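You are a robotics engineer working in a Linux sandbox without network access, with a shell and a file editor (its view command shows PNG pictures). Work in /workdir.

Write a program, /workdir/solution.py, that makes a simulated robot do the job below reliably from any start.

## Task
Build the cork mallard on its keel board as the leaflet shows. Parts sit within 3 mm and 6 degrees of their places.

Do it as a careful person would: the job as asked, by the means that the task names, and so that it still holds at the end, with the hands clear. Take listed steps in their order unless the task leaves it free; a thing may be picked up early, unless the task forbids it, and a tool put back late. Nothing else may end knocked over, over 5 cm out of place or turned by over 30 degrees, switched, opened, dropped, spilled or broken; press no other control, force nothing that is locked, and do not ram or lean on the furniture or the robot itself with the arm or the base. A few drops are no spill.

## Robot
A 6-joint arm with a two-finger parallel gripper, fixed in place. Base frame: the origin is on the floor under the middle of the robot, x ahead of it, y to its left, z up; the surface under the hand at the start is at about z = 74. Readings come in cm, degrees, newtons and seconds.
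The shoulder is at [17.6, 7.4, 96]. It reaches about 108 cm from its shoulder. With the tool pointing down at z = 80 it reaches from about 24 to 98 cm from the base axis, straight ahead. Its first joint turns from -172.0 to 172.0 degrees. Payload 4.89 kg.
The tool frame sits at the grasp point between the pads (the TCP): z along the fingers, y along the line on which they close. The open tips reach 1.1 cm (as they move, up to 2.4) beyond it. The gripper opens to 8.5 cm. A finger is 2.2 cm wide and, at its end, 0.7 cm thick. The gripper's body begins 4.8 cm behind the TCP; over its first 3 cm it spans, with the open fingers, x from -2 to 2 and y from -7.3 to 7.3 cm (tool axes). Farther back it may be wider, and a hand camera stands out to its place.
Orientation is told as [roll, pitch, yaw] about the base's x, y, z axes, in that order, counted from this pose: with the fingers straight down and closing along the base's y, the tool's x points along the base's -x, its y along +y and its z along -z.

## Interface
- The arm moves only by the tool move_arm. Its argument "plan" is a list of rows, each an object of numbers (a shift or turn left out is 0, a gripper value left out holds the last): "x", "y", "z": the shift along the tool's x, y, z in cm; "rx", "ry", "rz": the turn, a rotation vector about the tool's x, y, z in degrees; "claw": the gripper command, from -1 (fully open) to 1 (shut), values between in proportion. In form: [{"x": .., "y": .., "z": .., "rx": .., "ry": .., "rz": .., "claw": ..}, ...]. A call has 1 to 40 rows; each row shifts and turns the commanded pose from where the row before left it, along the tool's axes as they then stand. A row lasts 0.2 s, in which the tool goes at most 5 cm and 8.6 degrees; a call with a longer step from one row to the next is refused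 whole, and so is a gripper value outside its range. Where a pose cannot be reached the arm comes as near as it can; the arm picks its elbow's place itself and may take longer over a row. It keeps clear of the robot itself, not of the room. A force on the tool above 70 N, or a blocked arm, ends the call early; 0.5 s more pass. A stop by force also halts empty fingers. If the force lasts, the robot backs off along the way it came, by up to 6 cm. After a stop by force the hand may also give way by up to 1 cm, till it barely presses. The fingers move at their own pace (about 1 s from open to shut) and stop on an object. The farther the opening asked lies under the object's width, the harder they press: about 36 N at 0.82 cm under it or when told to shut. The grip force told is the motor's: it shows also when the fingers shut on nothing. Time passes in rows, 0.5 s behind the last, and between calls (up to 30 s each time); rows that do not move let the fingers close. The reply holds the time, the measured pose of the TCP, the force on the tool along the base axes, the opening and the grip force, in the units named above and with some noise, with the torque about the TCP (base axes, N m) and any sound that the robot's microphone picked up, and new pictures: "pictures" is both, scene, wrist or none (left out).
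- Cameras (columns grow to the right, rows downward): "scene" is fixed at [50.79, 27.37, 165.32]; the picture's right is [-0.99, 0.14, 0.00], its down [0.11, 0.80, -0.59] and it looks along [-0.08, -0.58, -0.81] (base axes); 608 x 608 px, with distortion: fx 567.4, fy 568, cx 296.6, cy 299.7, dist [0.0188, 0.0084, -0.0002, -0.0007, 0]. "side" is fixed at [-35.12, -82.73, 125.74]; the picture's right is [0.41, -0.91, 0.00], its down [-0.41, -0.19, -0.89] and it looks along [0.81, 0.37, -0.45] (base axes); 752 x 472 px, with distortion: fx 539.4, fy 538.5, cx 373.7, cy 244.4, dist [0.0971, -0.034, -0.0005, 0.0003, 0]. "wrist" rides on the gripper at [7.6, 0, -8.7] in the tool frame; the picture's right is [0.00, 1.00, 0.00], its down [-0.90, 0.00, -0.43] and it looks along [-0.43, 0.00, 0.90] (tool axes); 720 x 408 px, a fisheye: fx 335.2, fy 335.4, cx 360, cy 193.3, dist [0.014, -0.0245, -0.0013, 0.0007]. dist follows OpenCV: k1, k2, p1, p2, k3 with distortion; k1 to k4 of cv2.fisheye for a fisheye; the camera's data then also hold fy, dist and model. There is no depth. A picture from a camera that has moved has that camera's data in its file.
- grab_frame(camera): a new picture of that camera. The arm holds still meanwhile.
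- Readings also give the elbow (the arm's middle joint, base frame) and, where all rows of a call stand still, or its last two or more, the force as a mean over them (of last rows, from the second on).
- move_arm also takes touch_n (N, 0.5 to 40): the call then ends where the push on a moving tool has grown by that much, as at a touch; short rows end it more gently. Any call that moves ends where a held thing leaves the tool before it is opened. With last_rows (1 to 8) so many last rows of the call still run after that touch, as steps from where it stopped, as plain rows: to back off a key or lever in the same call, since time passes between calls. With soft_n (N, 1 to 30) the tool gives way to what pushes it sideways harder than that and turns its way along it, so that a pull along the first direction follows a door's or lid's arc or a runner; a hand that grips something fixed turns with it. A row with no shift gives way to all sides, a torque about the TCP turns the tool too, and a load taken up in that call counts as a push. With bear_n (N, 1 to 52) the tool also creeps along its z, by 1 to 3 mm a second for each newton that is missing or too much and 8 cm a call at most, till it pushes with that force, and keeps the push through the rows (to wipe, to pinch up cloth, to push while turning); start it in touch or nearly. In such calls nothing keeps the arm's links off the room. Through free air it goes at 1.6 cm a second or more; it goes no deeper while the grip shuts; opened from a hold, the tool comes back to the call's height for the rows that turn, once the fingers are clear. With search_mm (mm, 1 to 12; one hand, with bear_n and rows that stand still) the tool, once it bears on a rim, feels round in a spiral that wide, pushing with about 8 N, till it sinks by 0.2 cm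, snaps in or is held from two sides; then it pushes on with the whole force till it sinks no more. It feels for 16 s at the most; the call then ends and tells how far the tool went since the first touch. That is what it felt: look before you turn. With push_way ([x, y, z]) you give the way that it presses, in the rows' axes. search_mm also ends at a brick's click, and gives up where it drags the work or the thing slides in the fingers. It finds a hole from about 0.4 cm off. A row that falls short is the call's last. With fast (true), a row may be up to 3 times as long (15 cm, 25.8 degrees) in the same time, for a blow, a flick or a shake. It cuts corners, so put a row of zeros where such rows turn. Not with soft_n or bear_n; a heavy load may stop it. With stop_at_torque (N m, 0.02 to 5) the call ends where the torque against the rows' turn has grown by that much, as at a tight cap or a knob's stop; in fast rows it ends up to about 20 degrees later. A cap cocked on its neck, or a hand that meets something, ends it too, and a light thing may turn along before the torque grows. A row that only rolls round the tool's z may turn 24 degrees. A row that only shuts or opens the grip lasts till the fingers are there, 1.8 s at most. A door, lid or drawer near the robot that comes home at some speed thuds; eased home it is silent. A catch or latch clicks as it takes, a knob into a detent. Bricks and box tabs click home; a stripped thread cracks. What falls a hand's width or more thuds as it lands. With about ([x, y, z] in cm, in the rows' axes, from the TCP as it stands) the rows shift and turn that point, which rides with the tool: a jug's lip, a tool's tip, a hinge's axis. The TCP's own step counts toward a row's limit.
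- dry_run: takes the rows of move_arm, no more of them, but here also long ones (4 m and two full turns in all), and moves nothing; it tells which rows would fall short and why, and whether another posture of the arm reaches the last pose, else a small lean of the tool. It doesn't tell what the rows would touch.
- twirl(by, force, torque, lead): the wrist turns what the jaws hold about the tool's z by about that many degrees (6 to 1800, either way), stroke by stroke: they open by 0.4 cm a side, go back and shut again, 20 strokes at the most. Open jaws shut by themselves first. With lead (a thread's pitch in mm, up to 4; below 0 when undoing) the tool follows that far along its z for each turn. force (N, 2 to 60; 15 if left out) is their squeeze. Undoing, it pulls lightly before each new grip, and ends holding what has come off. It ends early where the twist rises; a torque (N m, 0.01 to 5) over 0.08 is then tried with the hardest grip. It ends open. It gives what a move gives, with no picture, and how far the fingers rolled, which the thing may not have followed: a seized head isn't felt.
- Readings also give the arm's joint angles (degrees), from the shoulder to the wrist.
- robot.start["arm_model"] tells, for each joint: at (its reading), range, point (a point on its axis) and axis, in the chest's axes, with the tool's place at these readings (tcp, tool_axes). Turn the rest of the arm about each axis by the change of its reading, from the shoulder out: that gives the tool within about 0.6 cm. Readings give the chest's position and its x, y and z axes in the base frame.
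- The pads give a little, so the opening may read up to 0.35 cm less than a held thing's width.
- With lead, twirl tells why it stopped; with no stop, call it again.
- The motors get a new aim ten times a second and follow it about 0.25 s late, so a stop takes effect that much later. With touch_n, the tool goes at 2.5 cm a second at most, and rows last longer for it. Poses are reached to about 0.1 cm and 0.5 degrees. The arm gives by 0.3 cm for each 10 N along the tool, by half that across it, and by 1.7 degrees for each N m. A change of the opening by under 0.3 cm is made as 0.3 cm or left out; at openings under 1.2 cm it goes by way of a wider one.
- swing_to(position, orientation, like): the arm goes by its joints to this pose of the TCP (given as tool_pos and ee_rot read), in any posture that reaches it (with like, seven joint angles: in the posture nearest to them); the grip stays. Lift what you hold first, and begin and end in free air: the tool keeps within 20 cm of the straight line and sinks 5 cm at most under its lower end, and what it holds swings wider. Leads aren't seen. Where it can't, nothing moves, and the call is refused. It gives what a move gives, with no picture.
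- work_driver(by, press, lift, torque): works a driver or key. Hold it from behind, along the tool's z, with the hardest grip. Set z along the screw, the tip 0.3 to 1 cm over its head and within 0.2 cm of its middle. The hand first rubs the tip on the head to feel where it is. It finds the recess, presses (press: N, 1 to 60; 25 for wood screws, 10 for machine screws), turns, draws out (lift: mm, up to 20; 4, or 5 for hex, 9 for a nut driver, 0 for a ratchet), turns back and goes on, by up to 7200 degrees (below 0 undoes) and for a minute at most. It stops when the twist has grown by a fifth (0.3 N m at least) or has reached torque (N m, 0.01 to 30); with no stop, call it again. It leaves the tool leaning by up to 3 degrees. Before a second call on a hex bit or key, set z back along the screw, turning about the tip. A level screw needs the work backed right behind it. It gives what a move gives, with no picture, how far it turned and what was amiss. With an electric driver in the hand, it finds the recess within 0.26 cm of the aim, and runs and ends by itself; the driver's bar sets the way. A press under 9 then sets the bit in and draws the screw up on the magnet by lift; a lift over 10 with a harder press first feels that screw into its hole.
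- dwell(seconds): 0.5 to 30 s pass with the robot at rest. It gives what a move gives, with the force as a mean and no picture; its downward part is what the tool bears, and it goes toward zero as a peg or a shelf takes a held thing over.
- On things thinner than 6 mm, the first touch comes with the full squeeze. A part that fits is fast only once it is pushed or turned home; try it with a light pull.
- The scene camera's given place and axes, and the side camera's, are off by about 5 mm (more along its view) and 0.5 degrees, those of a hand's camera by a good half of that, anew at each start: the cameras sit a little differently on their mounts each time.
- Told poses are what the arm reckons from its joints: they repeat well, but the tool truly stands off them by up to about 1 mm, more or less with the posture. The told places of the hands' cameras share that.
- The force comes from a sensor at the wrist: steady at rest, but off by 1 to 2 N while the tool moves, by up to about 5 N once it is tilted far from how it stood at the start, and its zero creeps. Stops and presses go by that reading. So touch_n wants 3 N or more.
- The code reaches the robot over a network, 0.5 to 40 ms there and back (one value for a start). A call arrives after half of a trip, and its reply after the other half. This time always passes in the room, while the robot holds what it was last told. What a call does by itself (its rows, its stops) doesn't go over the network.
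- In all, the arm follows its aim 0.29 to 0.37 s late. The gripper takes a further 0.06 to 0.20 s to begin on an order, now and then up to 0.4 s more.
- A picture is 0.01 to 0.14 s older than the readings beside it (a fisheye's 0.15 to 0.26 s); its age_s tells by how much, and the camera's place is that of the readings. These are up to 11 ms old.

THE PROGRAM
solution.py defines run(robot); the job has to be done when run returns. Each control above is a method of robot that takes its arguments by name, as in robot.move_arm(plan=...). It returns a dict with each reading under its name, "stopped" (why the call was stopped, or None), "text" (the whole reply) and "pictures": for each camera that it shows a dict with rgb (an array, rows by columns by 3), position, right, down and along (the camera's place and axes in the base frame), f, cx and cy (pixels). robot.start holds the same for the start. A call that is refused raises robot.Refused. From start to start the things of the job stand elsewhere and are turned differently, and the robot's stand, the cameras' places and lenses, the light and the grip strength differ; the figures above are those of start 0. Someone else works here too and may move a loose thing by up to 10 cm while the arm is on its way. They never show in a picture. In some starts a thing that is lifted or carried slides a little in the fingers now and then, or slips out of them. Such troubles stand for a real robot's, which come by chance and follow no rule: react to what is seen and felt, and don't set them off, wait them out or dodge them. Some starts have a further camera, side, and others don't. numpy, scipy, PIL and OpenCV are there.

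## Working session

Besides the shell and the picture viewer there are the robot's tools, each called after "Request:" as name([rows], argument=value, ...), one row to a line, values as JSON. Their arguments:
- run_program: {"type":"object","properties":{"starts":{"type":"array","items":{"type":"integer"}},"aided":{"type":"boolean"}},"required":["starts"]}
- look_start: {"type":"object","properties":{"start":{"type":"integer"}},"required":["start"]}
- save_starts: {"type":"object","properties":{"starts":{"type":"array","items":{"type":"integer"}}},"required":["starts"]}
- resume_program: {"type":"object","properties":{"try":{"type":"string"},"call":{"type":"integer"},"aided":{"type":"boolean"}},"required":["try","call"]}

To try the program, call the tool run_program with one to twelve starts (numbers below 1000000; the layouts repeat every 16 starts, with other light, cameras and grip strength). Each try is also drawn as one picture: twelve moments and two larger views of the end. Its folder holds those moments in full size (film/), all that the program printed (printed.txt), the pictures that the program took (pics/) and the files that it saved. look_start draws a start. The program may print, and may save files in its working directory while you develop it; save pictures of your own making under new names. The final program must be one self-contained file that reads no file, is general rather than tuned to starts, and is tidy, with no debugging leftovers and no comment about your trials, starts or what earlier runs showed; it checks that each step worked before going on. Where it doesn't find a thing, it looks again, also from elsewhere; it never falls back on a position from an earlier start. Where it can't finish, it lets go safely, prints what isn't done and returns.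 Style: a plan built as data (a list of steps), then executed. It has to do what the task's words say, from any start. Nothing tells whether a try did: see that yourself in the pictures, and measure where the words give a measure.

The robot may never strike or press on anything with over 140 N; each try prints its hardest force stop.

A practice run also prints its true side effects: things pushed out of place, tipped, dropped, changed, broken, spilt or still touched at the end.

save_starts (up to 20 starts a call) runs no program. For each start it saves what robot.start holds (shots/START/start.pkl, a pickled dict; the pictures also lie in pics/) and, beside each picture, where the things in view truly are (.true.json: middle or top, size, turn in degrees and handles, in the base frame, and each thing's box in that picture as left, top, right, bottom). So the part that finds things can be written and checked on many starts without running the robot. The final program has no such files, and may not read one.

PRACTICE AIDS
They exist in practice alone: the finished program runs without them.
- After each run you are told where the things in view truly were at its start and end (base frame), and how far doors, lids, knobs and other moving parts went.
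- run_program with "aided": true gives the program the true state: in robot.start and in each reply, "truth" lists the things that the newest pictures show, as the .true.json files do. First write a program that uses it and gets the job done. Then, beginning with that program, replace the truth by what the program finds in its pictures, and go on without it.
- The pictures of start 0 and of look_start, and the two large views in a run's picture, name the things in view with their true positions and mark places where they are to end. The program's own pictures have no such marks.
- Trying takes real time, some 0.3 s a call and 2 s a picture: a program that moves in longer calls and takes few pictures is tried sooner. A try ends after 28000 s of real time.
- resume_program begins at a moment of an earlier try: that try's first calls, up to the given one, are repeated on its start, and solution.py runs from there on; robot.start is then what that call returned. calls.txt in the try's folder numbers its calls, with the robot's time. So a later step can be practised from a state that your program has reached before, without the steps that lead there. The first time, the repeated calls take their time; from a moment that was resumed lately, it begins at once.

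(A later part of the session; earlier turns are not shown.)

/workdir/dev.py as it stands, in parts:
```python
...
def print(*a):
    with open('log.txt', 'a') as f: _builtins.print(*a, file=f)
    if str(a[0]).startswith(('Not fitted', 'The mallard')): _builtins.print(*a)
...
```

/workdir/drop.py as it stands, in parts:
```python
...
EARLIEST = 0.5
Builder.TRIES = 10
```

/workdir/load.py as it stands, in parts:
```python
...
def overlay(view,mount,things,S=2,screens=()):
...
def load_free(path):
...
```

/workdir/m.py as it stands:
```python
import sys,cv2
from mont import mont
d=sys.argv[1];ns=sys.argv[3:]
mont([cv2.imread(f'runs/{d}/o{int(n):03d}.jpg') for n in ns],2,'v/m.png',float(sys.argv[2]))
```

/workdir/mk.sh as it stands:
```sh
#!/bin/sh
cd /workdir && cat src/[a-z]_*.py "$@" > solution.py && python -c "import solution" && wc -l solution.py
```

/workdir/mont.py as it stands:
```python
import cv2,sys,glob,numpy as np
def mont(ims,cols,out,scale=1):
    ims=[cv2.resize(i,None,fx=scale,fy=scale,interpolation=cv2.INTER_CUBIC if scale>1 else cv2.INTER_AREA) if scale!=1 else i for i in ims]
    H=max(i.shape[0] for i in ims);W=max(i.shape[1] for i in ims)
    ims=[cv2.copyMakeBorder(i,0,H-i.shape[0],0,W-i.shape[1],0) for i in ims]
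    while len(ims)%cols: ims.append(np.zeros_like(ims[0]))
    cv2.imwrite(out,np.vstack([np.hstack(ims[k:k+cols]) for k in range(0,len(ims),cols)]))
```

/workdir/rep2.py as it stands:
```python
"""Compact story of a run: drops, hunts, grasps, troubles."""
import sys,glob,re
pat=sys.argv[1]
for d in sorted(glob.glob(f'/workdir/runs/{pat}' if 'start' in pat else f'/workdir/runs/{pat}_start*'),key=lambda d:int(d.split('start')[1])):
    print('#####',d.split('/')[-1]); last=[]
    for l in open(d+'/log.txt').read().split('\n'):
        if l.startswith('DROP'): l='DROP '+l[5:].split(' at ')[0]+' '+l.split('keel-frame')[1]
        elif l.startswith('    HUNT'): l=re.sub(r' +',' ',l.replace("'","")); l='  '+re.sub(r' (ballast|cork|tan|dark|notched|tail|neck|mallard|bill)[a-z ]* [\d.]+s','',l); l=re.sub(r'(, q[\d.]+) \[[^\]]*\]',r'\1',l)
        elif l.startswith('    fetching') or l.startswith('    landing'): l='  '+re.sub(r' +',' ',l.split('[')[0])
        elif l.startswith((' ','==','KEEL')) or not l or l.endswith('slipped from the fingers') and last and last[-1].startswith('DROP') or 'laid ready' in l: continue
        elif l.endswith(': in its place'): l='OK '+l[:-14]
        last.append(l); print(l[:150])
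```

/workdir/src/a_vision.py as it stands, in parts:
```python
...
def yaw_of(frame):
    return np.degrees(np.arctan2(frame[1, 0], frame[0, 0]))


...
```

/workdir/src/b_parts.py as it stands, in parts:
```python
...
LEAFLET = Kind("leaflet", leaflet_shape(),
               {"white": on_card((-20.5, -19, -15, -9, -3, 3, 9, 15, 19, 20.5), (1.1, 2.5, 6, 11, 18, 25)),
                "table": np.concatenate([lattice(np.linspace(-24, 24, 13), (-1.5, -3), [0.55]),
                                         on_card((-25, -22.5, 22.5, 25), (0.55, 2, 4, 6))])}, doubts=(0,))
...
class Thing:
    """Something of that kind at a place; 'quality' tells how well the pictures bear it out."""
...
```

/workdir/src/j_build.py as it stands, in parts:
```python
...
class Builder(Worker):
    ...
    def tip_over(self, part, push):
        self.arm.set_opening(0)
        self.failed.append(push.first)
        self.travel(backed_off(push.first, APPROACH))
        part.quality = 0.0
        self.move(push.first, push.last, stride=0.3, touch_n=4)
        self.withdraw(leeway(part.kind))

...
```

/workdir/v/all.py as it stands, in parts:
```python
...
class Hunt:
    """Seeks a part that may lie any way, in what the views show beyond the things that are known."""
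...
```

View /workdir/runs/020_start7/film.png

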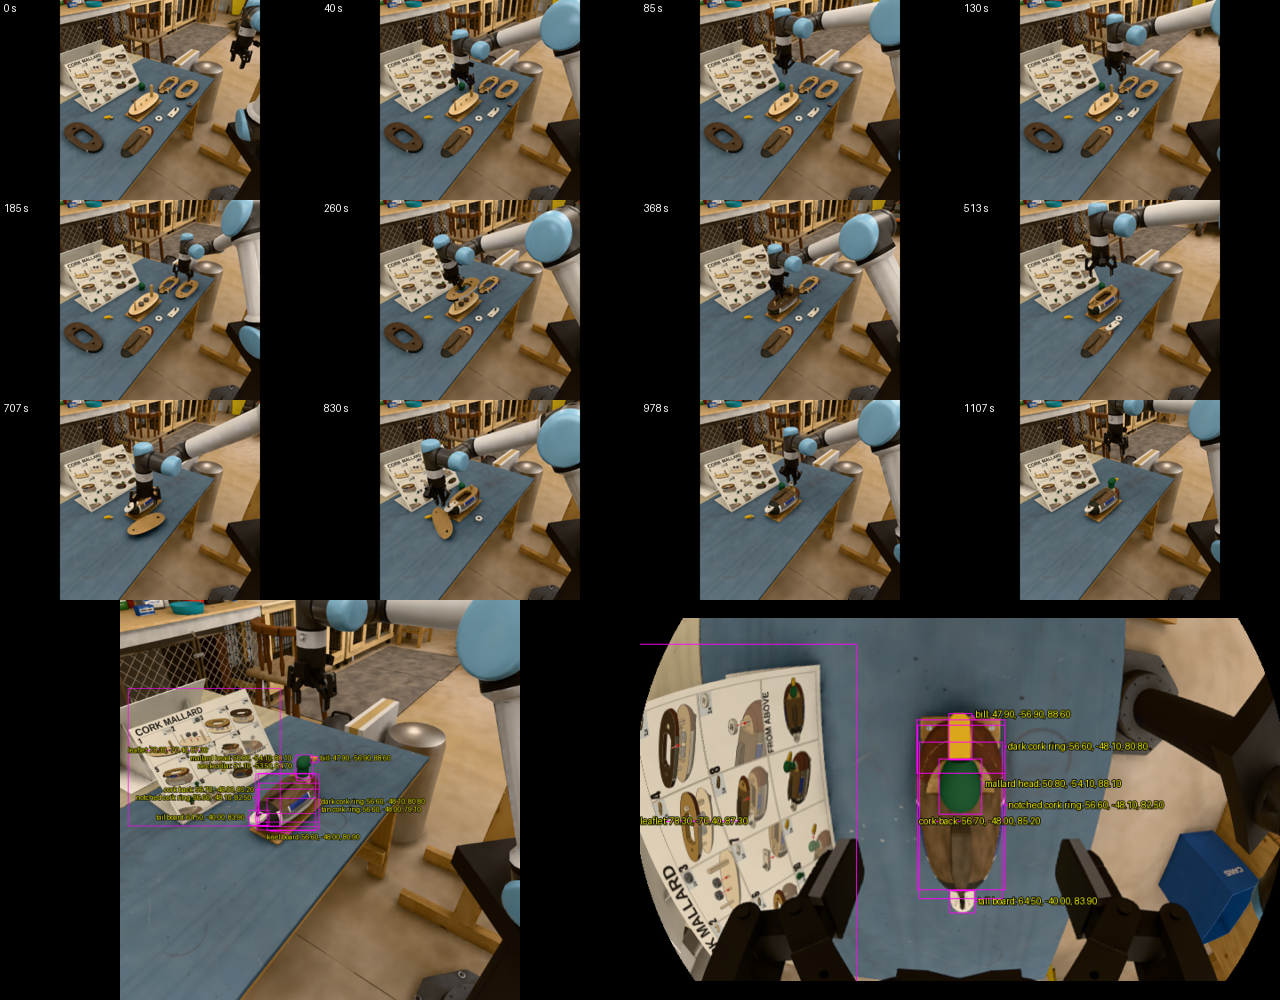

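```bash
cd /workdir && grep -B6 "laid ready first" runs/020_start7/log.txt | head -22 | cut -c1-220; grep -A2 -B3 "fingers didn't close" runs/020_start7/log.txt | cut -c1-200;  grep "refine cork back" runs/020_start7/log.txt | tail -8 | cut -c1-160
```

```text
    fetching_grasp 0.8s cost14.07 lean52 [ 49.67 -34.33  78.94] grip [8.3  3.63 0.47] [  0.  127.3 127.3]
    fetching_grasp 3.4s cost19.24 lean53 [ 49.03 -35.61  78.91] grip [ 9.48 -3.08  0.02] [98.9 41.  31.4]
      m  2 t634 [57.22, -31.09, 90.14] [0.1, 0.2, 150.4] d[ 0.02 -0.05 -0.03] [-0.2 -0.1  0.4] F[ 0.95 -0.88  0.85] w0.0   
      m  5 t636 [56.41, -27.08, 83.84] [0.2, 0.1, -179.9] d[ 0.04 -0.01 -0.05] [-0.2 -0.1  0.1] F[ 0.7 -0.3  1.6] w0.0   
      m 26 t640 [56.4, -27.06, 79.85] [0.2, 0.1, 180.0] d[ 0.7  -1.4   2.43] [-0.2 -0.1 -0. ] F[ 0.8 -0.1  1.7] w0.0 {'touch_n': 4} stopped in row 17: the force on the tool changed by as much  
      m  8 t642 [56.38, -27.06, 92.34] [0.2, 0.1, 180.0] d[ 0.02  0.   -0.08] [-0.2 -0.1 -0. ] F[ 1.2 -0.1  1.1] w0.0   
cork back: it had to be laid ready first
--
    fetching_grasp 0.7s cost14.09 lean52 [ 49.83 -34.62  78.93] grip [8.3  3.63 0.47] [  0.  127.3 127.3]
    fetching_grasp 3.6s cost19.22 lean53 [ 49.18 -35.9   78.9 ] grip [ 9.48 -3.08  0.02] [98.9 41.  31.4]
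      m  2 t682 [57.5, -31.48, 90.2] [0.1, -0.1, -89.9] d[ 0.05 -0.07 -0.04] [-0.1 -0.1  0.1] F[ 0.91 -0.21  0.56] w0.0   
      m  3 t683 [56.66, -27.48, 83.8] [0.0, -0.1, -89.9] d[ 0.06 -0.04 -0.06] [-0.1 -0.   0.1] F[ 0.8 -0.2  0.6] w0.0   
      m 26 t687 [56.67, -27.5, 79.83] [0.1, -0.1, -89.9] d[ 0.72 -1.47  2.44] [-0.1 -0.1  0.1] F[ 0.8 -0.5  1.6] w0.0 {'touch_n': 4} stopped in row 16: the force on the tool changed by as much  
      m  8 t689 [56.64, -27.49, 92.33] [0.1, -0.1, -89.9] d[ 0.04 -0.06 -0.08] [-0.1 -0.1  0.1] F[ 0.7 -0.6  0.7] w0.0   
cork back: it had to be laid ready first
--
    fetching_grasp 0.7s cost14.07 lean52 [ 49.86 -34.61  78.93] grip [8.3  3.63 0.47] [  0.  127.3 127.3]
    fetching_grasp 3.9s cost19.24 lean53 [ 49.21 -35.89  78.9 ] grip [ 9.48 -3.08  0.02] [98.9 41.  31.4]
      m  2 t727 [57.54, -31.47, 90.1] [0.2, -0.1, -89.9] d[ 0.09 -0.04 -0.08] [-0.1 -0.2  0.1] F[1.45 0.01 1.46] w0.0   
      m  7 t729 [56.73, -27.58, 83.84] [0.3, 0.2, -134.8] d[ 0.09 -0.15 -0.03] [-0.1 -0.4  0.2] F[ 1.4 -0.2  0.9] w0.0   
      m 26 t734 [56.18, -26.37, 77.8] [0.3, 0.2, -134.8] d[ 0.2  -0.35  0.4 ] [-0.1 -0.4  0.2] F[ 0.4 -0.5  0.8] w0.0 {'touch_n': 4} stopped in row 25: the force on the tool changed by as much  
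      m  8 t736 [56.18, -26.43, 90.35] [0.4, 0.2, -134.8] d[ 0.07 -0.14 -0.04] [-0.1 -0.4  0.2] F[ 1.4 -0.1  1.2] w0.0   
      m  2 t889 [72.02, -27.82, 78.65] [0.3, -0.3, -22.2] d[-0.01 -0.04 -0.02] [ 0.2 -0.4  0.1] F[ 0.46 -0.18  1.41] w0.0   
      m  2 t890 [72.02, -27.82, 78.65] [0.3, -0.3, -22.2] d[-0.01 -0.04 -0.02] [ 0.2 -0.4  0.1] F[ 0.41 -0.19  1.53] w4.01   
      m  4 t892 [72.0, -27.81, 84.59] [0.3, -0.3, -22.2] d[-0.03 -0.03 -0.08] [ 0.2 -0.4  0.1] F[-0.2 -0.4 -0.1] w4.01   
cork back: the fingers didn't close on it
== cork back cpu 65
      m  3 t893 [72.12, -27.83, 92.93] [-0.1, -0.1, -30.0] d[-0.   -0.01 -0.04] [-0.1 -0.  -0. ] F[ 0.1 -0.4  0.6] w4.01   
    refine cork back q0.23 colour0.11 mid[0.   0.11 0.  ] [0.   0.11 0.  ] [0.  0.  0.3] o45
    refine cork back q0.23 colour0.11 mid[ 0.01  0.12 -0.02] [ 0.    0.13 -0.02] [0.5 0.2 0.5] o46
    refine cork back q0.80 colour0.75 mid[-25.32  -3.24  -9.37] [-25.2   -3.05  -9.37] [  0.    0.  -67.6] o51
    refine cork back q0.25 colour0.12 mid[0.03 0.12 0.  ] [0.03 0.12 0.  ] [0.  0.  0.4] o52
    refine cork back q0.34 colour0.18 mid[ 0.05  0.17 -0.13] [ 0.02  0.18 -0.12] [0.5 1.1 0.9] o53
    refine cork back q0.84 colour0.81 mid[-23.15   3.17  -9.37] [-23.04   3.35  -9.37] [  0.    0.  -64.8] o58
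    refine cork back q0.58 colour0.63 mid[-0.01 -0.02  0.  ] [-0.01 -0.02  0.  ] [0.  0.  0.1] o64
    refine cork back q0.64 colour0.63 mid[ 0.05 -0.02 -0.04] [ 0.01 -0.02 -0.03] [0.  1.2 0.1] o65
```

```bash
cd /workdir && sed -i 's/self.move(push.first, push.last, stride=0.3, touch_n=4)/self.move(push.first, push.last, stride=0.2, touch_n=10)/' src/j_build.py && ./mk.sh dev.py shim.py
```

```text
2292 solution.py
```

Request:
resume_program(try="012_start7", call=272)

```text
start 7: the program ran to its end; ended at 930 s after 156 calls; force stops 0; side effects: none; picture: runs/021_start7/film.png
truly, at the start (base frame, cm): ballast weight middle [61.7, -56.1, 74.7], turned 93.0 degrees; ballast weight middle [28.0, -45.2, 74.7], turned 35.0 degrees; tan cork ring middle [24.6, -61.6, 74.9], turned -134.0 degrees; dark cork ring middle [89.8, -30.5, 74.9], turned -47.0 degrees; notched cork ring middle [35.4, -70.5, 74.9], turned -131.0 degrees; tail board middle [39.8, -40.2, 75.5], turned 43.0 degrees; cork back middle [63.1, -23.9, 75.8], turned -133.0 degrees; neck collar middle [49.7, -36.6, 74.4], turned -164.0 degrees; mallard head middle [55.6, -68.2, 76.9], turned 114.0 degrees; bill middle [78.1, -42.8, 74.9], turned -21.0 degrees
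truly, at the end (base frame, cm): tan cork ring middle [56.7, -48.0, 79.1], turned -135.0 degrees; dark cork ring middle [56.6, -48.1, 80.8], turned -135.0 degrees; notched cork ring middle [56.6, -48.2, 82.5], turned -135.0 degrees; tail board middle [64.6, -40.2, 83.9], turned -135.0 degrees; cork back middle [56.6, -48.1, 85.2], turned -135.0 degrees; neck collar middle [51.2, -53.6, 84.7], turned 135.0 degrees; mallard head middle [50.8, -54.1, 88.1], turned -134.0 degrees; bill middle [47.9, -57.0, 88.6], turned -135.0 degrees; keel board middle [56.6, -48.1, 80.9], turned -135.0 degrees; leaflet middle [78.3, -70.4, 87.3], turned -140.0 degrees
The mallard is built.
```

```bash
cd /workdir && python rep2.py 021 | grep -v "^OK" | cut -c1-170 | head -40;  grep -B3 "laid ready first" runs/021_start7/log.txt | head -4 | cut -c1-220
```

```text
##### 021_start7
   HUNT1 low-0.2 [q0.91 [ 57.22 -31.03 75.63] yaw-151 tilt177, q0.77 yaw-151 tilt2] o3
   HUNT2 low-0.1 [q0.91 [ 57.26 -31.03 75.69] yaw-151 tilt178, q0.72 yaw-151 tilt2] o6
   fetching_grasp 0.4s None 
   fetching_grasp 0.8s cost14.06 lean52 
   fetching_grasp 3.3s cost19.25 lean53 
   HUNT3 low-0.0 [q0.91 [ 56.48 -30.67 76.09] yaw-159 tilt141, q0.51 yaw17 tilt140] o11
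   HUNT4 low-0.1 [q0.91 [ 56.48 -30.67 76.06] yaw-159 tilt141, q0.42 yaw19 tilt136] o14
   fetching_grasp 2.9s cost17.26 lean54 
   landing 0.3s cost8.11 lean43 
   HUNT5 low-0.1 [q0.95 [ 70.89 -26.82 75.67] yaw174 tilt0, q0.85 yaw174 tilt180] o21
neck collar: the fingers didn't close on it
   HUNT6 low-0.1 [q0.90 [ 55.78 -33.46 74.37] yaw115 tilt1, q0.89 yaw-65 tilt1] o37
The mallard is built.
      m  5 t637 [56.39, -27.11, 83.8] [0.1, 0.1, -179.9] d[ 0.01 -0.04 -0.08] [-0.1 -0.1  0.1] F[ 1.1 -0.8  1.4] w0.0   
      m 37 t645 [55.84, -25.82, 77.48] [0.1, 0.1, -179.9] d[ 0.13 -0.17  0.07] [-0.1 -0.1  0.1] F[0.6 0.1 2.6] w0.0 {'touch_n': 10}  
      m  8 t647 [55.78, -25.79, 89.95] [0.1, 0.1, -179.9] d[ 0.07 -0.14 -0.03] [-0.1 -0.1  0.1] F[ 0.8 -0.1  0.7] w0.0   
cork back: it had to be laid ready first
```

```bash
cd /workdir && cp -r src old/src_021 && sed -i 's/^Builder.TRIES = 10/Builder.TRIES = 14/' drop.py && ./mk.sh dev.py drop.py
```

```text
2310 solution.py
```

Request:
run_program(starts=[65,66,67,69,73,75])

```text
start 65: the program ran to its end; ended at 1209 s after 368 calls; force stops 0; side effects: none; picture: runs/022_start65/film.png
truly, at the start (base frame, cm): ballast weight middle [81.6, -41.8, 74.7], turned 101.0 degrees; ballast weight middle [72.5, -44.8, 74.7], turned 148.0 degrees; tan cork ring middle [27.1, -61.5, 74.9], turned -135.0 degrees; dark cork ring middle [81.8, -27.4, 74.9], turned -137.0 degrees; notched cork ring middle [38.3, -78.0, 74.9], turned -148.0 degrees; tail board middle [44.2, -41.0, 75.5], turned 120.0 degrees; cork back middle [71.1, -13.3, 75.8], turned 17.0 degrees; neck collar middle [61.3, -28.1, 74.4], turned 136.0 degrees; mallard head middle [63.4, -61.9, 76.9], turned 66.0 degrees; bill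 middle [68.3, -55.2, 74.9], turned -78.0 degrees; keel board middle [56.6, -48.1, 80.9], turned -135.0 degrees
truly, at the end (base frame, cm): ballast weight middle [58.6, -46.1, 78.9], turned 176.0 degrees; ballast weight middle [55.0, -49.7, 78.9], turned 39.0 degrees; tan cork ring middle [56.6, -48.1, 79.1], turned -135.0 degrees; dark cork ring middle [56.5, -48.0, 80.9], turned -135.0 degrees; notched cork ring middle [56.6, -48.1, 82.6], turned -135.0 degrees; tail board middle [50.3, -42.9, 74.9], turned -132.0 degrees; cork back middle [71.1, -13.3, 75.8], turned 17.0 degrees; neck collar middle [61.3, -28.1, 74.4], turned 136.0 degrees; mallard head middle [63.4, -61.9, 76.9], turned 66.0 degrees; bill middle [68.3, -55.2, 74.9], turned -78.0 degrees; keel board middle [56.6, -48.1, 80.9], turned -135.0 degrees
Not fitted: tail board, cork back, neck collar, mallard head, bill

start 66: the program ran to its end; ended at 1463 s after 565 calls; force stops 0; side effects: none; picture: runs/022_start66/film.png
truly, at the start (base frame, cm): ballast weight middle [43.7, -63.4, 74.7], turned -137.0 degrees; ballast weight middle [39.5, -56.5, 74.7], turned 44.0 degrees; tan cork ring middle [21.2, -64.6, 74.9], turned -132.0 degrees; dark cork ring middle [86.0, -34.6, 74.9], turned 122.0 degrees; notched cork ring middle [30.7, -77.7, 74.9], turned -133.0 degrees; tail board middle [44.0, -42.4, 75.5], turned -19.0 degrees; cork back middle [68.7, -18.2, 75.8], turned -128.0 degrees; neck collar middle [65.7, -56.3, 74.4], turned 130.0 degrees; mallard head middle [51.2, -68.2, 76.9], turned 171.0 degrees; bill middle [74.8, -48.5, 74.9], turned 97.0 degrees
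truly, at the end (base frame, cm): ballast weight middle [49.8, -56.2, 78.9], turned 117.0 degrees; ballast weight middle [55.0, -49.6, 78.9], turned 117.0 degrees; tan cork ring middle [21.2, -64.6, 74.9], turned -132.0 degrees; dark cork ring middle [86.0, -34.6, 74.9], turned 122.0 degrees; notched cork ring middle [30.7, -77.7, 74.9], turned -133.0 degrees; tail board middle [44.0, -42.4, 75.5], turned -19.0 degrees; cork back middle [68.7, -18.2, 75.8], turned -128.0 degrees; neck collar middle [65.7, -56.3, 74.4], turned 130.0 degrees; mallard head middle [51.2, -68.2, 76.9], turned 171.0 degrees; bill middle [74.8, -48.5, 74.9], turned 97.0 degrees; leaflet middle [75.1, -74.4, 87.3], turned -133.0 degrees; keel board middle [56.6, -48.1, 80.9], turned -135.0 degrees
Not fitted: ballast weight, tan cork ring, dark cork ring, notched cork ring, tail board, cork back, neck collar, mallard head, bill

start 67: the program ran to its end; ended at 1062 s after 467 calls; force stops 0; side effects: none; picture: runs/022_start67/film.png
truly, at the start (base frame, cm): ballast weight middle [43.7, -47.0, 74.7], turned -104.0 degrees; ballast weight middle [68.7, -51.8, 74.7], turned 109.0 degrees; tan cork ring middle [25.9, -59.8, 74.9], turned -126.0 degrees; dark cork ring middle [84.6, -24.8, 74.9], turned -127.0 degrees; notched cork ring middle [38.3, -68.7, 74.9], turned -136.0 degrees; tail board middle [46.3, -31.5, 75.5], turned 38.0 degrees; cork back middle [74.8, -12.2, 75.8], turned -137.0 degrees; neck collar middle [75.2, -46.5, 74.4], turned 107.0 degrees; mallard head middle [55.7, -67.9, 76.9], turned -7.0 degrees; bill middle [89.7, -37.7, 74.9], turned -9.0 degrees; keel board middle [60.1, -44.5, 80.9], turned -135.0 degrees
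truly, at the end (base frame, cm): ballast weight middle [62.2, -42.5, 78.9], turned -89.0 degrees; ballast weight middle [58.5, -46.0, 78.9], turned -171.0 degrees; tan cork ring middle [60.1, -44.5, 79.1], turned -135.0 degrees; dark cork ring middle [60.1, -44.5, 80.8], turned -136.0 degrees; notched cork ring middle [60.2, -44.5, 82.5], turned -135.0 degrees; tail board middle [68.1, -36.5, 83.9], turned -135.0 degrees; cork back middle [60.2, -44.5, 85.2], turned -135.0 degrees; neck collar middle [54.7, -50.0, 84.7], turned -135.0 degrees; mallard head middle [54.2, -50.5, 88.1], turned -135.0 degrees; bill middle [51.3, -53.3, 88.6], turned -135.0 degrees; keel board middle [60.1, -44.5, 80.9], turned -135.0 degrees
The mallard is built.

start 69: the program ran to its end; ended at 2126 s after 835 calls; force stops 0; side effects: cork collar on the floor; picture: runs/022_start69/film.png
truly, at the start (base frame, cm): ballast weight middle [67.0, -61.4, 74.7], turned 57.0 degrees; ballast weight middle [48.4, -32.9, 74.7], turned -177.0 degrees; tan cork ring middle [24.7, -61.3, 74.9], turned -134.0 degrees; dark cork ring middle [83.3, -27.8, 74.9], turned -127.0 degrees; notched cork ring middle [40.9, -72.3, 74.9], turned -144.0 degrees; tail board middle [40.1, -45.6, 75.5], turned 152.0 degrees; cork back middle [71.9, -16.6, 75.8], turned -141.0 degrees; neck collar middle [47.4, -42.6, 74.4], turned 126.0 degrees; mallard head middle [57.4, -85.4, 76.9], turned -2.0 degrees; bill middle [70.2, -48.5, 74.9], turned 68.0 degrees; keel board middle [56.6, -48.1, 80.9], turned -135.0 degrees
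truly, at the end (base frame, cm): ballast weight middle [58.6, -46.1, 78.9], turned -140.0 degrees; ballast weight middle [55.1, -49.7, 78.9], turned 167.0 degrees; tan cork ring middle [56.6, -48.0, 79.1], turned -135.0 degrees; dark cork ring middle [56.6, -48.0, 80.8], turned -135.0 degrees; notched cork ring middle [56.5, -48.1, 82.6], turned -135.0 degrees; tail board middle [64.5, -40.0, 83.9], turned -134.0 degrees; cork back middle [56.6, -48.0, 85.2], turned -135.0 degrees; neck collar middle [-54.7, -42.7, 0.4], turned -129.0 degrees; mallard head middle [57.4, -85.4, 76.9], turned -2.0 degrees; bill middle [73.0, -49.9, 74.9], turned 31.0 degrees; keel board middle [56.6, -48.0, 80.9], turned -135.0 degrees
Not fitted: neck collar, mallard head, bill

start 73: the program ran to its end; ended at 3689 s after 1459 calls; force stops 0; side effects: cork lead0 was dropped, not set down; cork back was dropped, not set down; cork head was dropped, not set down; cork mid was dropped, not set down; picture: runs/022_start73/film.png
truly, at the start (base frame, cm): ballast weight middle [43.4, -71.1, 74.7], turned 129.0 degrees; ballast weight middle [65.1, -47.1, 74.7], turned -40.0 degrees; tan cork ring middle [14.9, -68.2, 74.9], turned -135.0 degrees; dark cork ring middle [78.8, -36.4, 74.9], turned -166.0 degrees; notched cork ring middle [37.6, -93.5, 74.9], turned 130.0 degrees; tail board middle [33.6, -48.4, 75.5], turned -17.0 degrees; cork back middle [62.9, -20.9, 75.8], turned 23.0 degrees; neck collar middle [40.9, -43.5, 74.4], turned 18.0 degrees; mallard head middle [47.0, -78.6, 76.9], turned -143.0 degrees; bill middle [62.7, -65.3, 74.9], turned 44.0 degrees
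truly, at the end (base frame, cm): ballast weight middle [51.6, -53.1, 78.9], turned -171.0 degrees; ballast weight middle [48.0, -56.8, 78.9], turned 121.0 degrees; tan cork ring middle [49.5, -55.2, 79.1], turned -135.0 degrees; dark cork ring middle [49.6, -55.1, 80.8], turned -135.0 degrees; notched cork ring middle [49.5, -55.2, 82.5], turned -136.0 degrees; tail board middle [57.6, -47.3, 83.9], turned -137.0 degrees; cork back middle [49.6, -55.1, 85.2], turned -135.0 degrees; neck collar middle [44.1, -60.6, 84.7], turned -44.0 degrees; mallard head middle [43.6, -61.3, 88.1], turned -135.0 degrees; bill middle [44.6, -68.9, 75.4], turned 71.0 degrees; leaflet middle [78.8, -69.5, 87.3], turned -135.0 degrees; keel board middle [49.5, -55.1, 80.9], turned -135.0 degrees
Not fitted: bill

start 75: the program ran to its end; ended at 1266 s after 554 calls; force stops 0; side effects: none; picture: runs/022_start75/film.png
truly, at the start (base frame, cm): ballast weight middle [47.0, -37.9, 74.7], turned -53.0 degrees; ballast weight middle [52.3, -17.1, 74.7], turned -8.0 degrees; tan cork ring middle [25.9, -52.8, 74.9], turned -141.0 degrees; dark cork ring middle [89.7, -20.3, 74.9], turned 52.0 degrees; notched cork ring middle [40.7, -76.6, 74.9], turned 114.0 degrees; tail board middle [39.9, -33.3, 75.5], turned -165.0 degrees; cork back middle [70.9, -11.0, 75.8], turned -118.0 degrees; neck collar middle [54.7, -25.8, 74.4], turned -117.0 degrees; mallard head middle [59.5, -57.0, 76.9], turned -35.0 degrees; bill middle [70.5, -40.7, 74.9], turned -140.0 degrees; keel board middle [56.6, -41.0, 80.9], turned -135.0 degrees
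truly, at the end (base frame, cm): ballast weight middle [55.0, -42.5, 78.9], turned -159.0 degrees; ballast weight middle [58.5, -39.0, 78.9], turned -61.0 degrees; tan cork ring middle [56.6, -40.9, 79.1], turned -135.0 degrees; dark cork ring middle [56.6, -40.9, 80.8], turned -135.0 degrees; notched cork ring middle [56.6, -41.0, 82.5], turned -135.0 degrees; tail board middle [64.6, -33.0, 83.9], turned -136.0 degrees; cork back middle [56.7, -41.0, 85.2], turned -135.0 degrees; neck collar middle [51.2, -46.5, 84.7], turned 135.0 degrees; mallard head middle [50.7, -47.0, 88.1], turned -135.0 degrees; bill middle [47.8, -49.7, 88.6], turned -135.0 degrees; keel board middle [56.6, -40.9, 80.9], turned -135.0 degrees; leaflet middle [79.9, -58.8, 87.3], turned -138.0 degrees
The mallard is built.
```

```bash
cd /workdir && ./mk.sh && for d in runs/022_*; do echo "## $d"; grep -v "^ \|^==\|slipped from\|KEEL" $d/log.txt | sed 's/ row .*keel-frame//' | cut -c1-70 | uniq -c | awk '{$1=($1>1?$1"x":"");print}' | grep -v "in its place$" | tr '\n' ';'; echo; done
```

```text
2138 solution.py
## runs/022_start65
 DROP ballast weight [0.73 0.95 3.99]; DROP ballast weight [-12.28 6.58 9.99]; DROP tan cork ring [ 0.2 0. 12.2]; tan cork ring: it had to be laid ready first; DROP dark cork ring [ 0.2 0. 12.17]; DROP notched cork ring [22.82 5.6 12.21]; DROP tail board [ -2.27 -13.27 10.81];13x tail board: there is no room to take it; Not fitted: tail board, cork back, neck collar, mallard head, bill;
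## runs/022_start66
 DROP ballast weight [11.19 1.04 11.99];14x ballast weight: it wasn't found where it seemed to be; Not fitted: ballast weight, tan cork ring, dark cork ring, notched cor;
## runs/022_start67
 DROP ballast weight [0.64 6.3 6. ]; DROP ballast weight [-2.6 0. 7.99]; DROP tan cork ring [24.47 -9.15 12.23]; DROP dark cork ring [ 0.2 -0. 10.73]; DROP notched cork ring [14.94 0.88 12.82]; notched cork ring: it had to be laid ready first; DROP tail board [ -4.91 -11.7 10.81]; tail board: it had to be laid ready first; DROP cork back [ 0.2 0. 13.05]; DROP neck collar [ 0.67 5.12 11.76]; DROP mallard head [ 8.68 0. 12.83]; mallard head: it had to be laid ready first; DROP bill [ 6.16 3.94 16.17]; bill: it had to be laid ready first; The mallard is built.;
## runs/022_start69
 DROP ballast weight [ 2.4 -0. 3.99]; DROP ballast weight [-2.6 -0. 3.99]; ballast weight: it had to be laid ready first; DROP tan cork ring [ 5.52 -2.16 12.21]; DROP dark cork ring [ 0.2 0. 12.17]; DROP notched cork ring [14.25 3.09 12.18]; notched cork ring: it had to be laid ready first; DROP tail board [ 2.68 -10.21 10.8 ]; DROP cork back [-21.88 -7.69 13.08]; DROP neck collar [ 6.27 -3.62 11.75]; neck collar: it wasn't found;3x neck collar: it wasn't found where it seemed to be;3x neck collar: it wasn't found; neck collar: there is no room to take it;5x neck collar: it wasn't found; Not fitted: neck collar, mallard head, bill;
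## runs/022_start73
 DROP ballast weight [2.4 0. 5.82]; DROP ballast weight [ 7.87 3.99 12. ]; DROP tan cork ring [ 2.79 -1.16 12.2 ]; DROP dark cork ring [-24.51 5.36 12.21]; DROP notched cork ring [ 5.14 2.91 12.08];4x notched cork ring: it had to be laid ready first; DROP tail board [-5.78 -7.96 10.8 ]; tail board: it had to be laid ready first; DROP cork back [-11.91 -5.21 13.06];4x cork back: it had to be laid ready first; DROP neck collar [ -0.26 -11.87 11.77]; DROP mallard head [15.89 12.24 14.28];7x mallard head: it had to be laid ready first; DROP bill [11.56 3.78 16.15];13x bill: it wasn't found where it seemed to be; Not fitted: bill;
## runs/022_start75
 bill: the fingers didn't close on it; DROP ballast weight [2.4 0. 3.99]; DROP ballast weight [-2.6 -0. 3.99]; DROP tan cork ring [ 0.2 -0. 12.2]; DROP dark cork ring [-8.85 0.81 12.18]; DROP notched cork ring [11.85 4.16 12.19]; notched cork ring: it had to be laid ready first; DROP tail board [-11.09 -0. 10.8 ]; tail board: it had to be laid ready first; DROP cork back [-2.41 -0.92 13.05]; DROP neck collar [-5.1 -9.11 11.77]; DROP mallard head [ 8.9 2.68 14.28];2x mallard head: it had to be laid ready first; DROP bill [ 8.65 4.86 16.15]; bill: it had to be laid ready first; The mallard is built.;
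```

```bash
cd /workdir && grep -v "^      m" runs/022_start66/log.txt | grep -v "stock" | sed -n '/DROP/,$p' | cut -c1-200 | head -24; echo; grep -v "^      m" runs/022_start73/log.txt | grep -v "stock\|refine" | sed -n '/DROP bill/,$p' | cut -c1-200 | head -14; echo;  grep -v "^      m" runs/022_start65/log.txt | grep -v "stock\|refine" | sed -n '/DROP tail/,$p' | cut -c1-200 | head -10
```

```text
DROP ballast weight row 21/40 at [ 49.51 -56.5   90.17] keel-frame [11.19  1.04 11.99]
ballast weight: it slipped from the fingers
== ballast weight cpu 17
    refine ballast weight q0.00 colour0.00 mid[0.01 0.06 0.  ] [0.01 0.06 0.  ] [0. 0. 0.] o5
    refine ballast weight q0.00 colour0.00 mid[ 0.01  0.08 -0.12] [ 0.01  0.08 -0.12] [-0.  0. -0.] o6
    HUNT1 ballast weight 2.1s low-0.4 ['q0.32 [ 65.67 -72.29  75.41] yaw25 tilt67', 'q0.28 [ 66.45 -71.71  74.76] yaw-46 tilt43'] o7
    fitting_grasp 0.3s cost0.00 lean0 [ 39.64 -56.48  76.55] grip [ 0.   -0.    2.57] [ -0.  -0. -60.]
    search ballast weight views=1 0.0s ['q0.84 [ 39.55 -56.48  74.67] yaw-119 tilt0'] [10]
    refine ballast weight q0.84 colour0.87 mid[16.72  2.77 -4.2 ] [16.72  2.77 -4.2 ] [0.  0.  3.2] o11
    fitting_grasp 0.3s cost0.00 lean0 [ 39.55 -56.48  76.55] grip [-0.   -0.    2.57] [ -0.  -0. -90.]
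    gauge s0.92/0.92 change [ 0.01 -0.09  0.  ] [0.  0.  0.1] bias [ 0. -0.  0.] [-0.2 -0.  -0. ] o12
    measu s0.80/0.80 change [-0.    0.06 -0.01] [0.1 0.  0. ] seat [0.04 0.05 3.1 ] [0.3 0.3 0.1] o13
    measu s0.79/0.79 change [-0.01  0.01  0.02] [-0.   0.6  0. ] seat [-0.01 -0.02  1.22] [ 0.7 -0.1  0.1] o14
    measu s0.73/0.77 change [ 0.01 -0.01  0.  ] [ 0.  -0.6  0. ] seat [-0.02 -0.04 -0.04] [ 0.  -0.1  0.1] o15
    refine ballast weight q0.76 colour0.85 mid[-0.02 -0.    0.  ] [-0.02 -0.    0.  ] [ 0.   0.  -0.1] o16
    refine ballast weight q0.73 colour0.85 mid[-0.03 -0.01 -0.04] [-0.03 -0.01 -0.04] [-0.   0.1 -0. ] o17
ballast weight: in its place
== ballast weight cpu 26
    HUNT2 ballast weight 2.8s low-0.3 ['q0.21 [ 65.79 -72.26  75.49] yaw30 tilt66', 'q0.21 [ 66.81 -72.43  75.33] yaw44 tilt31'] o18
    refine ballast weight q0.00 colour0.00 mid[-0.05  0.05  0.  ] [-0.05  0.05  0.  ] [0. 0. 0.] o21
    refine ballast weight q0.00 colour0.00 mid[-0.15 -0.08  0.2 ] [-0.15 -0.08  0.2 ] [ 0.3 -0.3  0. ] o22
    HUNT3 ballast weight 2.5s low0.7 ['q0.45 [ 67.2  -72.59  76.55] yaw31 tilt108', 'q0.41 [ 67.22 -72.64  76.38] yaw-150 tilt108'] o23
    HUNT4 ballast weight 2.7s low0.8 ['q0.34 [ 67.24 -72.52  76.59] yaw31 tilt74', 'q0.34 [ 67.22 -72.48  76.75] yaw-149 tilt75'] o26
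    refine ballast weight q0.00 colour0.00 mid[-0.07  0.04  0.  ] [-0.07  0.04  0.  ] [0. 0. 0.] o29

DROP bill row 26/35 at [ 44.23 -65.81  94.32] keel-frame [11.56  3.78 16.15]
bill: it slipped from the fingers
== bill cpu 295
    HUNT54 bill 2.3s low-0.4 ['q0.37 [ 59.37 -76.28  75.2 ] yaw42 tilt27', 'q0.36 [ 59.56 -76.43  74.74] yaw-130 tilt15'] o354
    HUNT55 bill 2.8s low0.3 ['q0.34 [ 59.46 -76.21  74.79] yaw-135 tilt163', 'q0.30 [ 59.33 -76.26  75.44] yaw-135 tilt10'] o357
    HUNT56 bill 2.6s low0.2 ['q0.35 [ 65.26 -70.29  75.16] yaw48 tilt7', 'q0.33 [ 64.22 -71.31  74.91] yaw-144 tilt39'] o362
    HUNT57 bill 2.8s low0.1 ['q0.31 [ 64.48 -71.07  75.19] yaw48 tilt12', 'q0.31 [ 70.6  -65.18  74.53] yaw-134 tilt154'] o365
    HUNT58 bill 2.5s low0.3 ['q0.37 [ 63.2  -72.34  75.48] yaw-135 tilt9', 'q0.35 [ 63.29 -72.35  74.75] yaw-136 tilt164'] o370
    HUNT59 bill 2.7s low0.1 ['q0.31 [ 63.59 -71.98  75.16] yaw48 tilt12', 'q0.31 [ 63.2  -72.33  75.44] yaw-135 tilt8'] o373
bill: it wasn't found where it seemed to be
== bill cpu 315
    HUNT60 bill 2.6s low0.3 ['q0.36 [ 63.33 -72.29  74.74] yaw-136 tilt162', 'q0.34 [ 64.09 -71.34  77.18] yaw30 tilt25'] o378
    HUNT61 bill 2.7s low0.1 ['q0.32 [ 62.79 -72.75  75.19] yaw48 tilt11', 'q0.31 [ 63.32 -72.27  74.8 ] yaw-134 tilt161'] o381
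    HUNT62 bill 2.5s low0.2 ['q0.40 [ 63.2  -72.33  75.45] yaw-135 tilt9', 'q0.33 [ 64.32 -71.29  75.13] yaw-135 tilt3'] o386

DROP tail board row 12/23 at [ 48.98 -36.87  89.06] keel-frame [ -2.27 -13.27  10.81]
tail board: it slipped from the fingers
== tail board cpu 93
    HUNT13 tail board 3.3s low-0.4 ['q0.63 [ 50.23 -42.86  74.89] yaw-132 tilt163', 'q0.42 [ 49.74 -43.26  76.76] yaw47 tilt18'] o119
    HUNT14 tail board 4.7s low-0.4 ['q0.66 [ 50.27 -42.89  74.89] yaw-132 tilt163', 'q0.38 [ 50.5  -43.13  75.02] yaw-134 tilt161'] o122
    fitting_grasp 0.0s None 
    fetching_grasp 11.1s None 
    fetching_grasp 10.2s None 
tail board: there is no room to take it
== tail board cpu 125
```

```bash
cd /workdir && python m.py 022_start66 0.5 7 8 23 24 && cp v/m.png v/a.png && python m.py 022_start73 0.5 354 355 356 362 && cp v/m.png v/b.png && python m.py 022_start65 0.5 122 123 && cp v/m.png v/c.png; grep "HUNT" runs/022_start66/log.txt | cut -c1-90 | awk '{print $6,$7,$8,$9,$10}' | tr '\n' ';' | cut -c1-900
```

```text
['q0.32 [ 65.67 -72.29 75.41];['q0.21 [ 65.79 -72.26 75.49];['q0.45 [ 67.2 -72.59 76.55];['q0.34 [ 67.24 -72.52 76.59];['q0.31 [ 67.6 -71.97 78.43];['q0.27 [ 67.68 -72.2 78.39];['q0.33 [ 75.34 -62.86 75.93];['q0.25 [ 74.81 -62.79 76.33];['q0.38 [ 81.76 -55.15 75.58];['q0.29 [ 81.64 -55.16 75.48];['q0.38 [ 81.6 -55.21 75.34];['q0.33 [ 81.53 -55.23 75.55];['q0.36 [ 81.57 -55.2 75.45];['q0.34 [ 81.53 -55.22 75.48];['q0.38 [ 81.25 -54.96 76.58];['q0.33 [ 81.27 -55.04 76.43];['q0.39 [ 81.64 -55.16 75.38];['q0.33 [ 81.53 -55.21 75.49];['q0.40 [ 81.56 -55.19 75.35];['q0.35 [ 81.54 -55.22 75.54];['q0.38 [ 81.57 -55.19 75.41];['q0.34 [ 81.52 -55.22 75.48];['q0.38 [ 81.58 -55.19 75.41];['q0.33 [ 81.54 -55.22 75.48];['q0.38 [ 81.56 -55.19 75.36];['q0.35 [ 81.55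 -55.23 75.51];['q0.38 [ 81.57 -55.21 75.38];['q0.35 [ 81.55 -55.23 75.56];['q0.37 [ 81.58 -55.22 75.44];['q0.33 [ 81.53 -55.22 75.5;['q0.39
```

View /workdir/v/a.png

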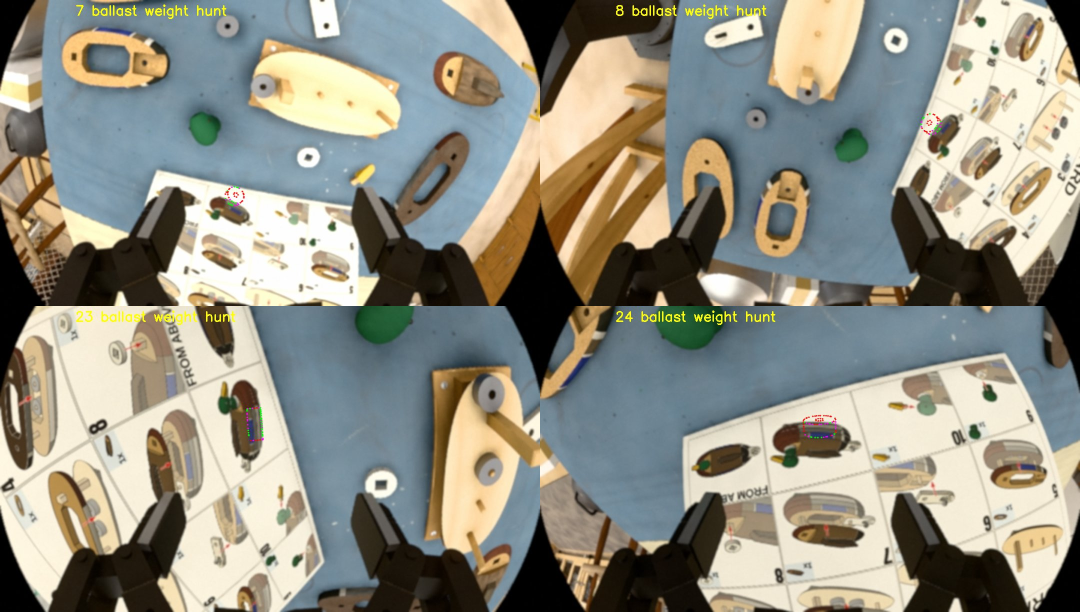

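View /workdir/v/b.png

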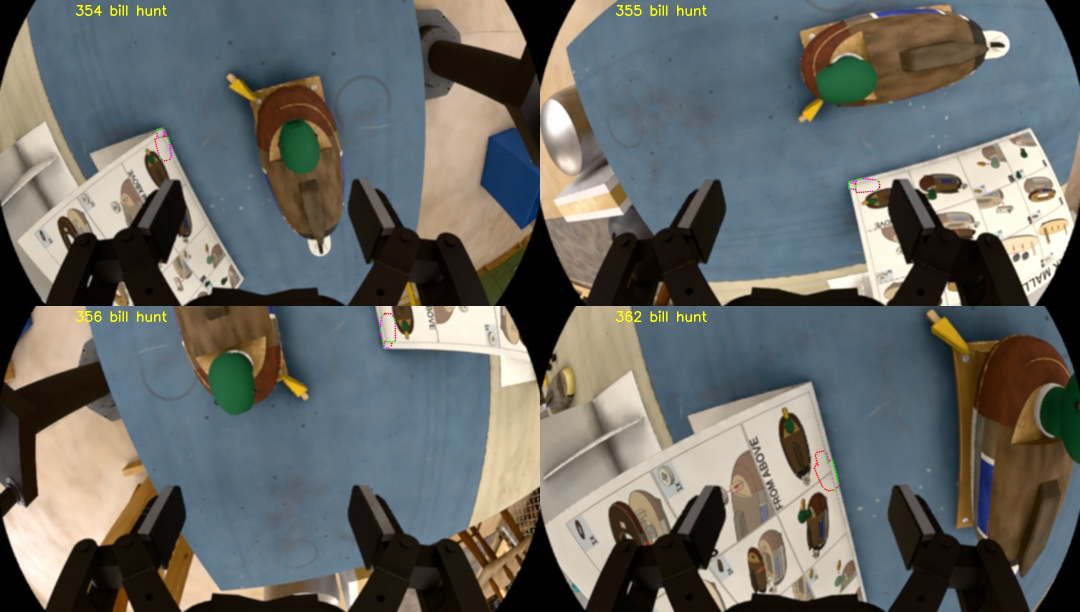

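View /workdir/v/c.png

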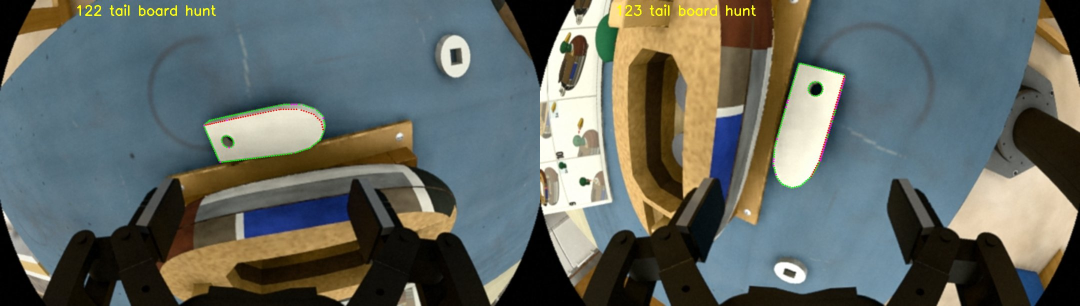

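```bash
cd /workdir && grep -h "leaflet" runs/022_start66/log.txt runs/022_start73/log.txt | cut -c1-170; cat h1.py; cat > t17.py <<'EOF'
from load import *
ims=[]
for f in ('022_start66/free01','022_start73/free54'):
    kind,V,mount,b,cells=load_free('runs/'+f+'.pkl')
    h=Hunt(kind,V,mount,b); print([ (t.middle,yaw_of(t.place)) for t in b.leaflet], b.top)
    for k in (0,):
        im=overlay(V[k],mount,[Thing(LEAFLET,t.place) for t in b.leaflet],1)
        g=h.gains[k]; G=np.dstack([np.clip(-g,0,1)*255,np.clip(g,0,1)*255,np.clip(g,0,1)*255]).astype(np.uint8)
        ims.append(np.hstack([im,G]))
cv2.imwrite('v/m.png',cv2.resize(np.vstack(ims),None,fx=.85,fy=.85))
EOF
python t17.py
```

```text
    search leaflet views=1 0.2s ['q0.26 [110.41 -11.65  87.59] yaw-45 tilt0', 'q0.20 [ 89.95 -62.06  87.59] yaw179 tilt0', 'q0.14 [ 75.49 -68.56  87.59] yaw-136 tilt0', '
      stock leaflet views=3 0.5s ['q0.44 [106.54  -3.91  87.59] yaw-45 tilt0', 'q0.41 [55.11 -4.91 87.59] yaw45 tilt0', 'q0.02 [91.88 20.1  87.59] yaw-91 tilt0', 'q0.01 [
    refine leaflet q0.50 colour0.58 mid[-2.3   0.15  0.  ] [-2.3   0.15  0.  ] [ 0.  0. -0.] o1
    search leaflet views=1 0.2s ['q0.43 [  68.63 -110.63   87.59] yaw-136 tilt0', 'q0.29 [ 96.14 -54.27  87.59] yaw-178 tilt0', 'q0.21 [ 79.92 -60.3   87.59] yaw-159 tilt
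    refine leaflet q0.00 colour0.00 mid[0. 0. 0.] [-0. -0.  0.] [0. 0. 0.] o1
    refine leaflet q0.09 colour0.08 mid[ 0.   -0.14  0.  ] [ 0.05 -0.14  0.  ] [0.  0.  0.4] o2
from load import *
ims=[]
for f in sys.argv[1:]:
    kind,V,mount,b,cells=load_free('runs/'+f+'.pkl')
    t=time.time();H=Hunt(kind,V,mount,b);t1=time.time()-t;r=H.search(cells)
    print(f,kind.name,f'{t1:.1f} {time.time()-t:.1f}s')
    for a in r[:4]:
        g,ar=H.evidence(a.place[None]);print(f'   q{a.quality:.2f} g{g[0]:.0f}/{ar[0]:.0f} {a.middle} yaw{yaw_of(a.place):.0f} tilt{a.tilt:.0f} low{a.heights.min()-b.top:.1f}')
    for v,g in zip(V,H.gains):
        ims+=[overlay(v,mount,r[:1],1,H.known),cv2.cvtColor(np.clip(128+127*g,0,255).astype(np.uint8),cv2.COLOR_GRAY2BGR)]
mont(ims[:6],2,'v/m.png',1)
[(array([106.62,  -0.61,  87.32]), np.float64(-45.480111413112056))] 73.98090940626275
[(array([  70.19, -112.22,   87.32]), np.float64(-135.54612974831755))] 73.97090940626275
```

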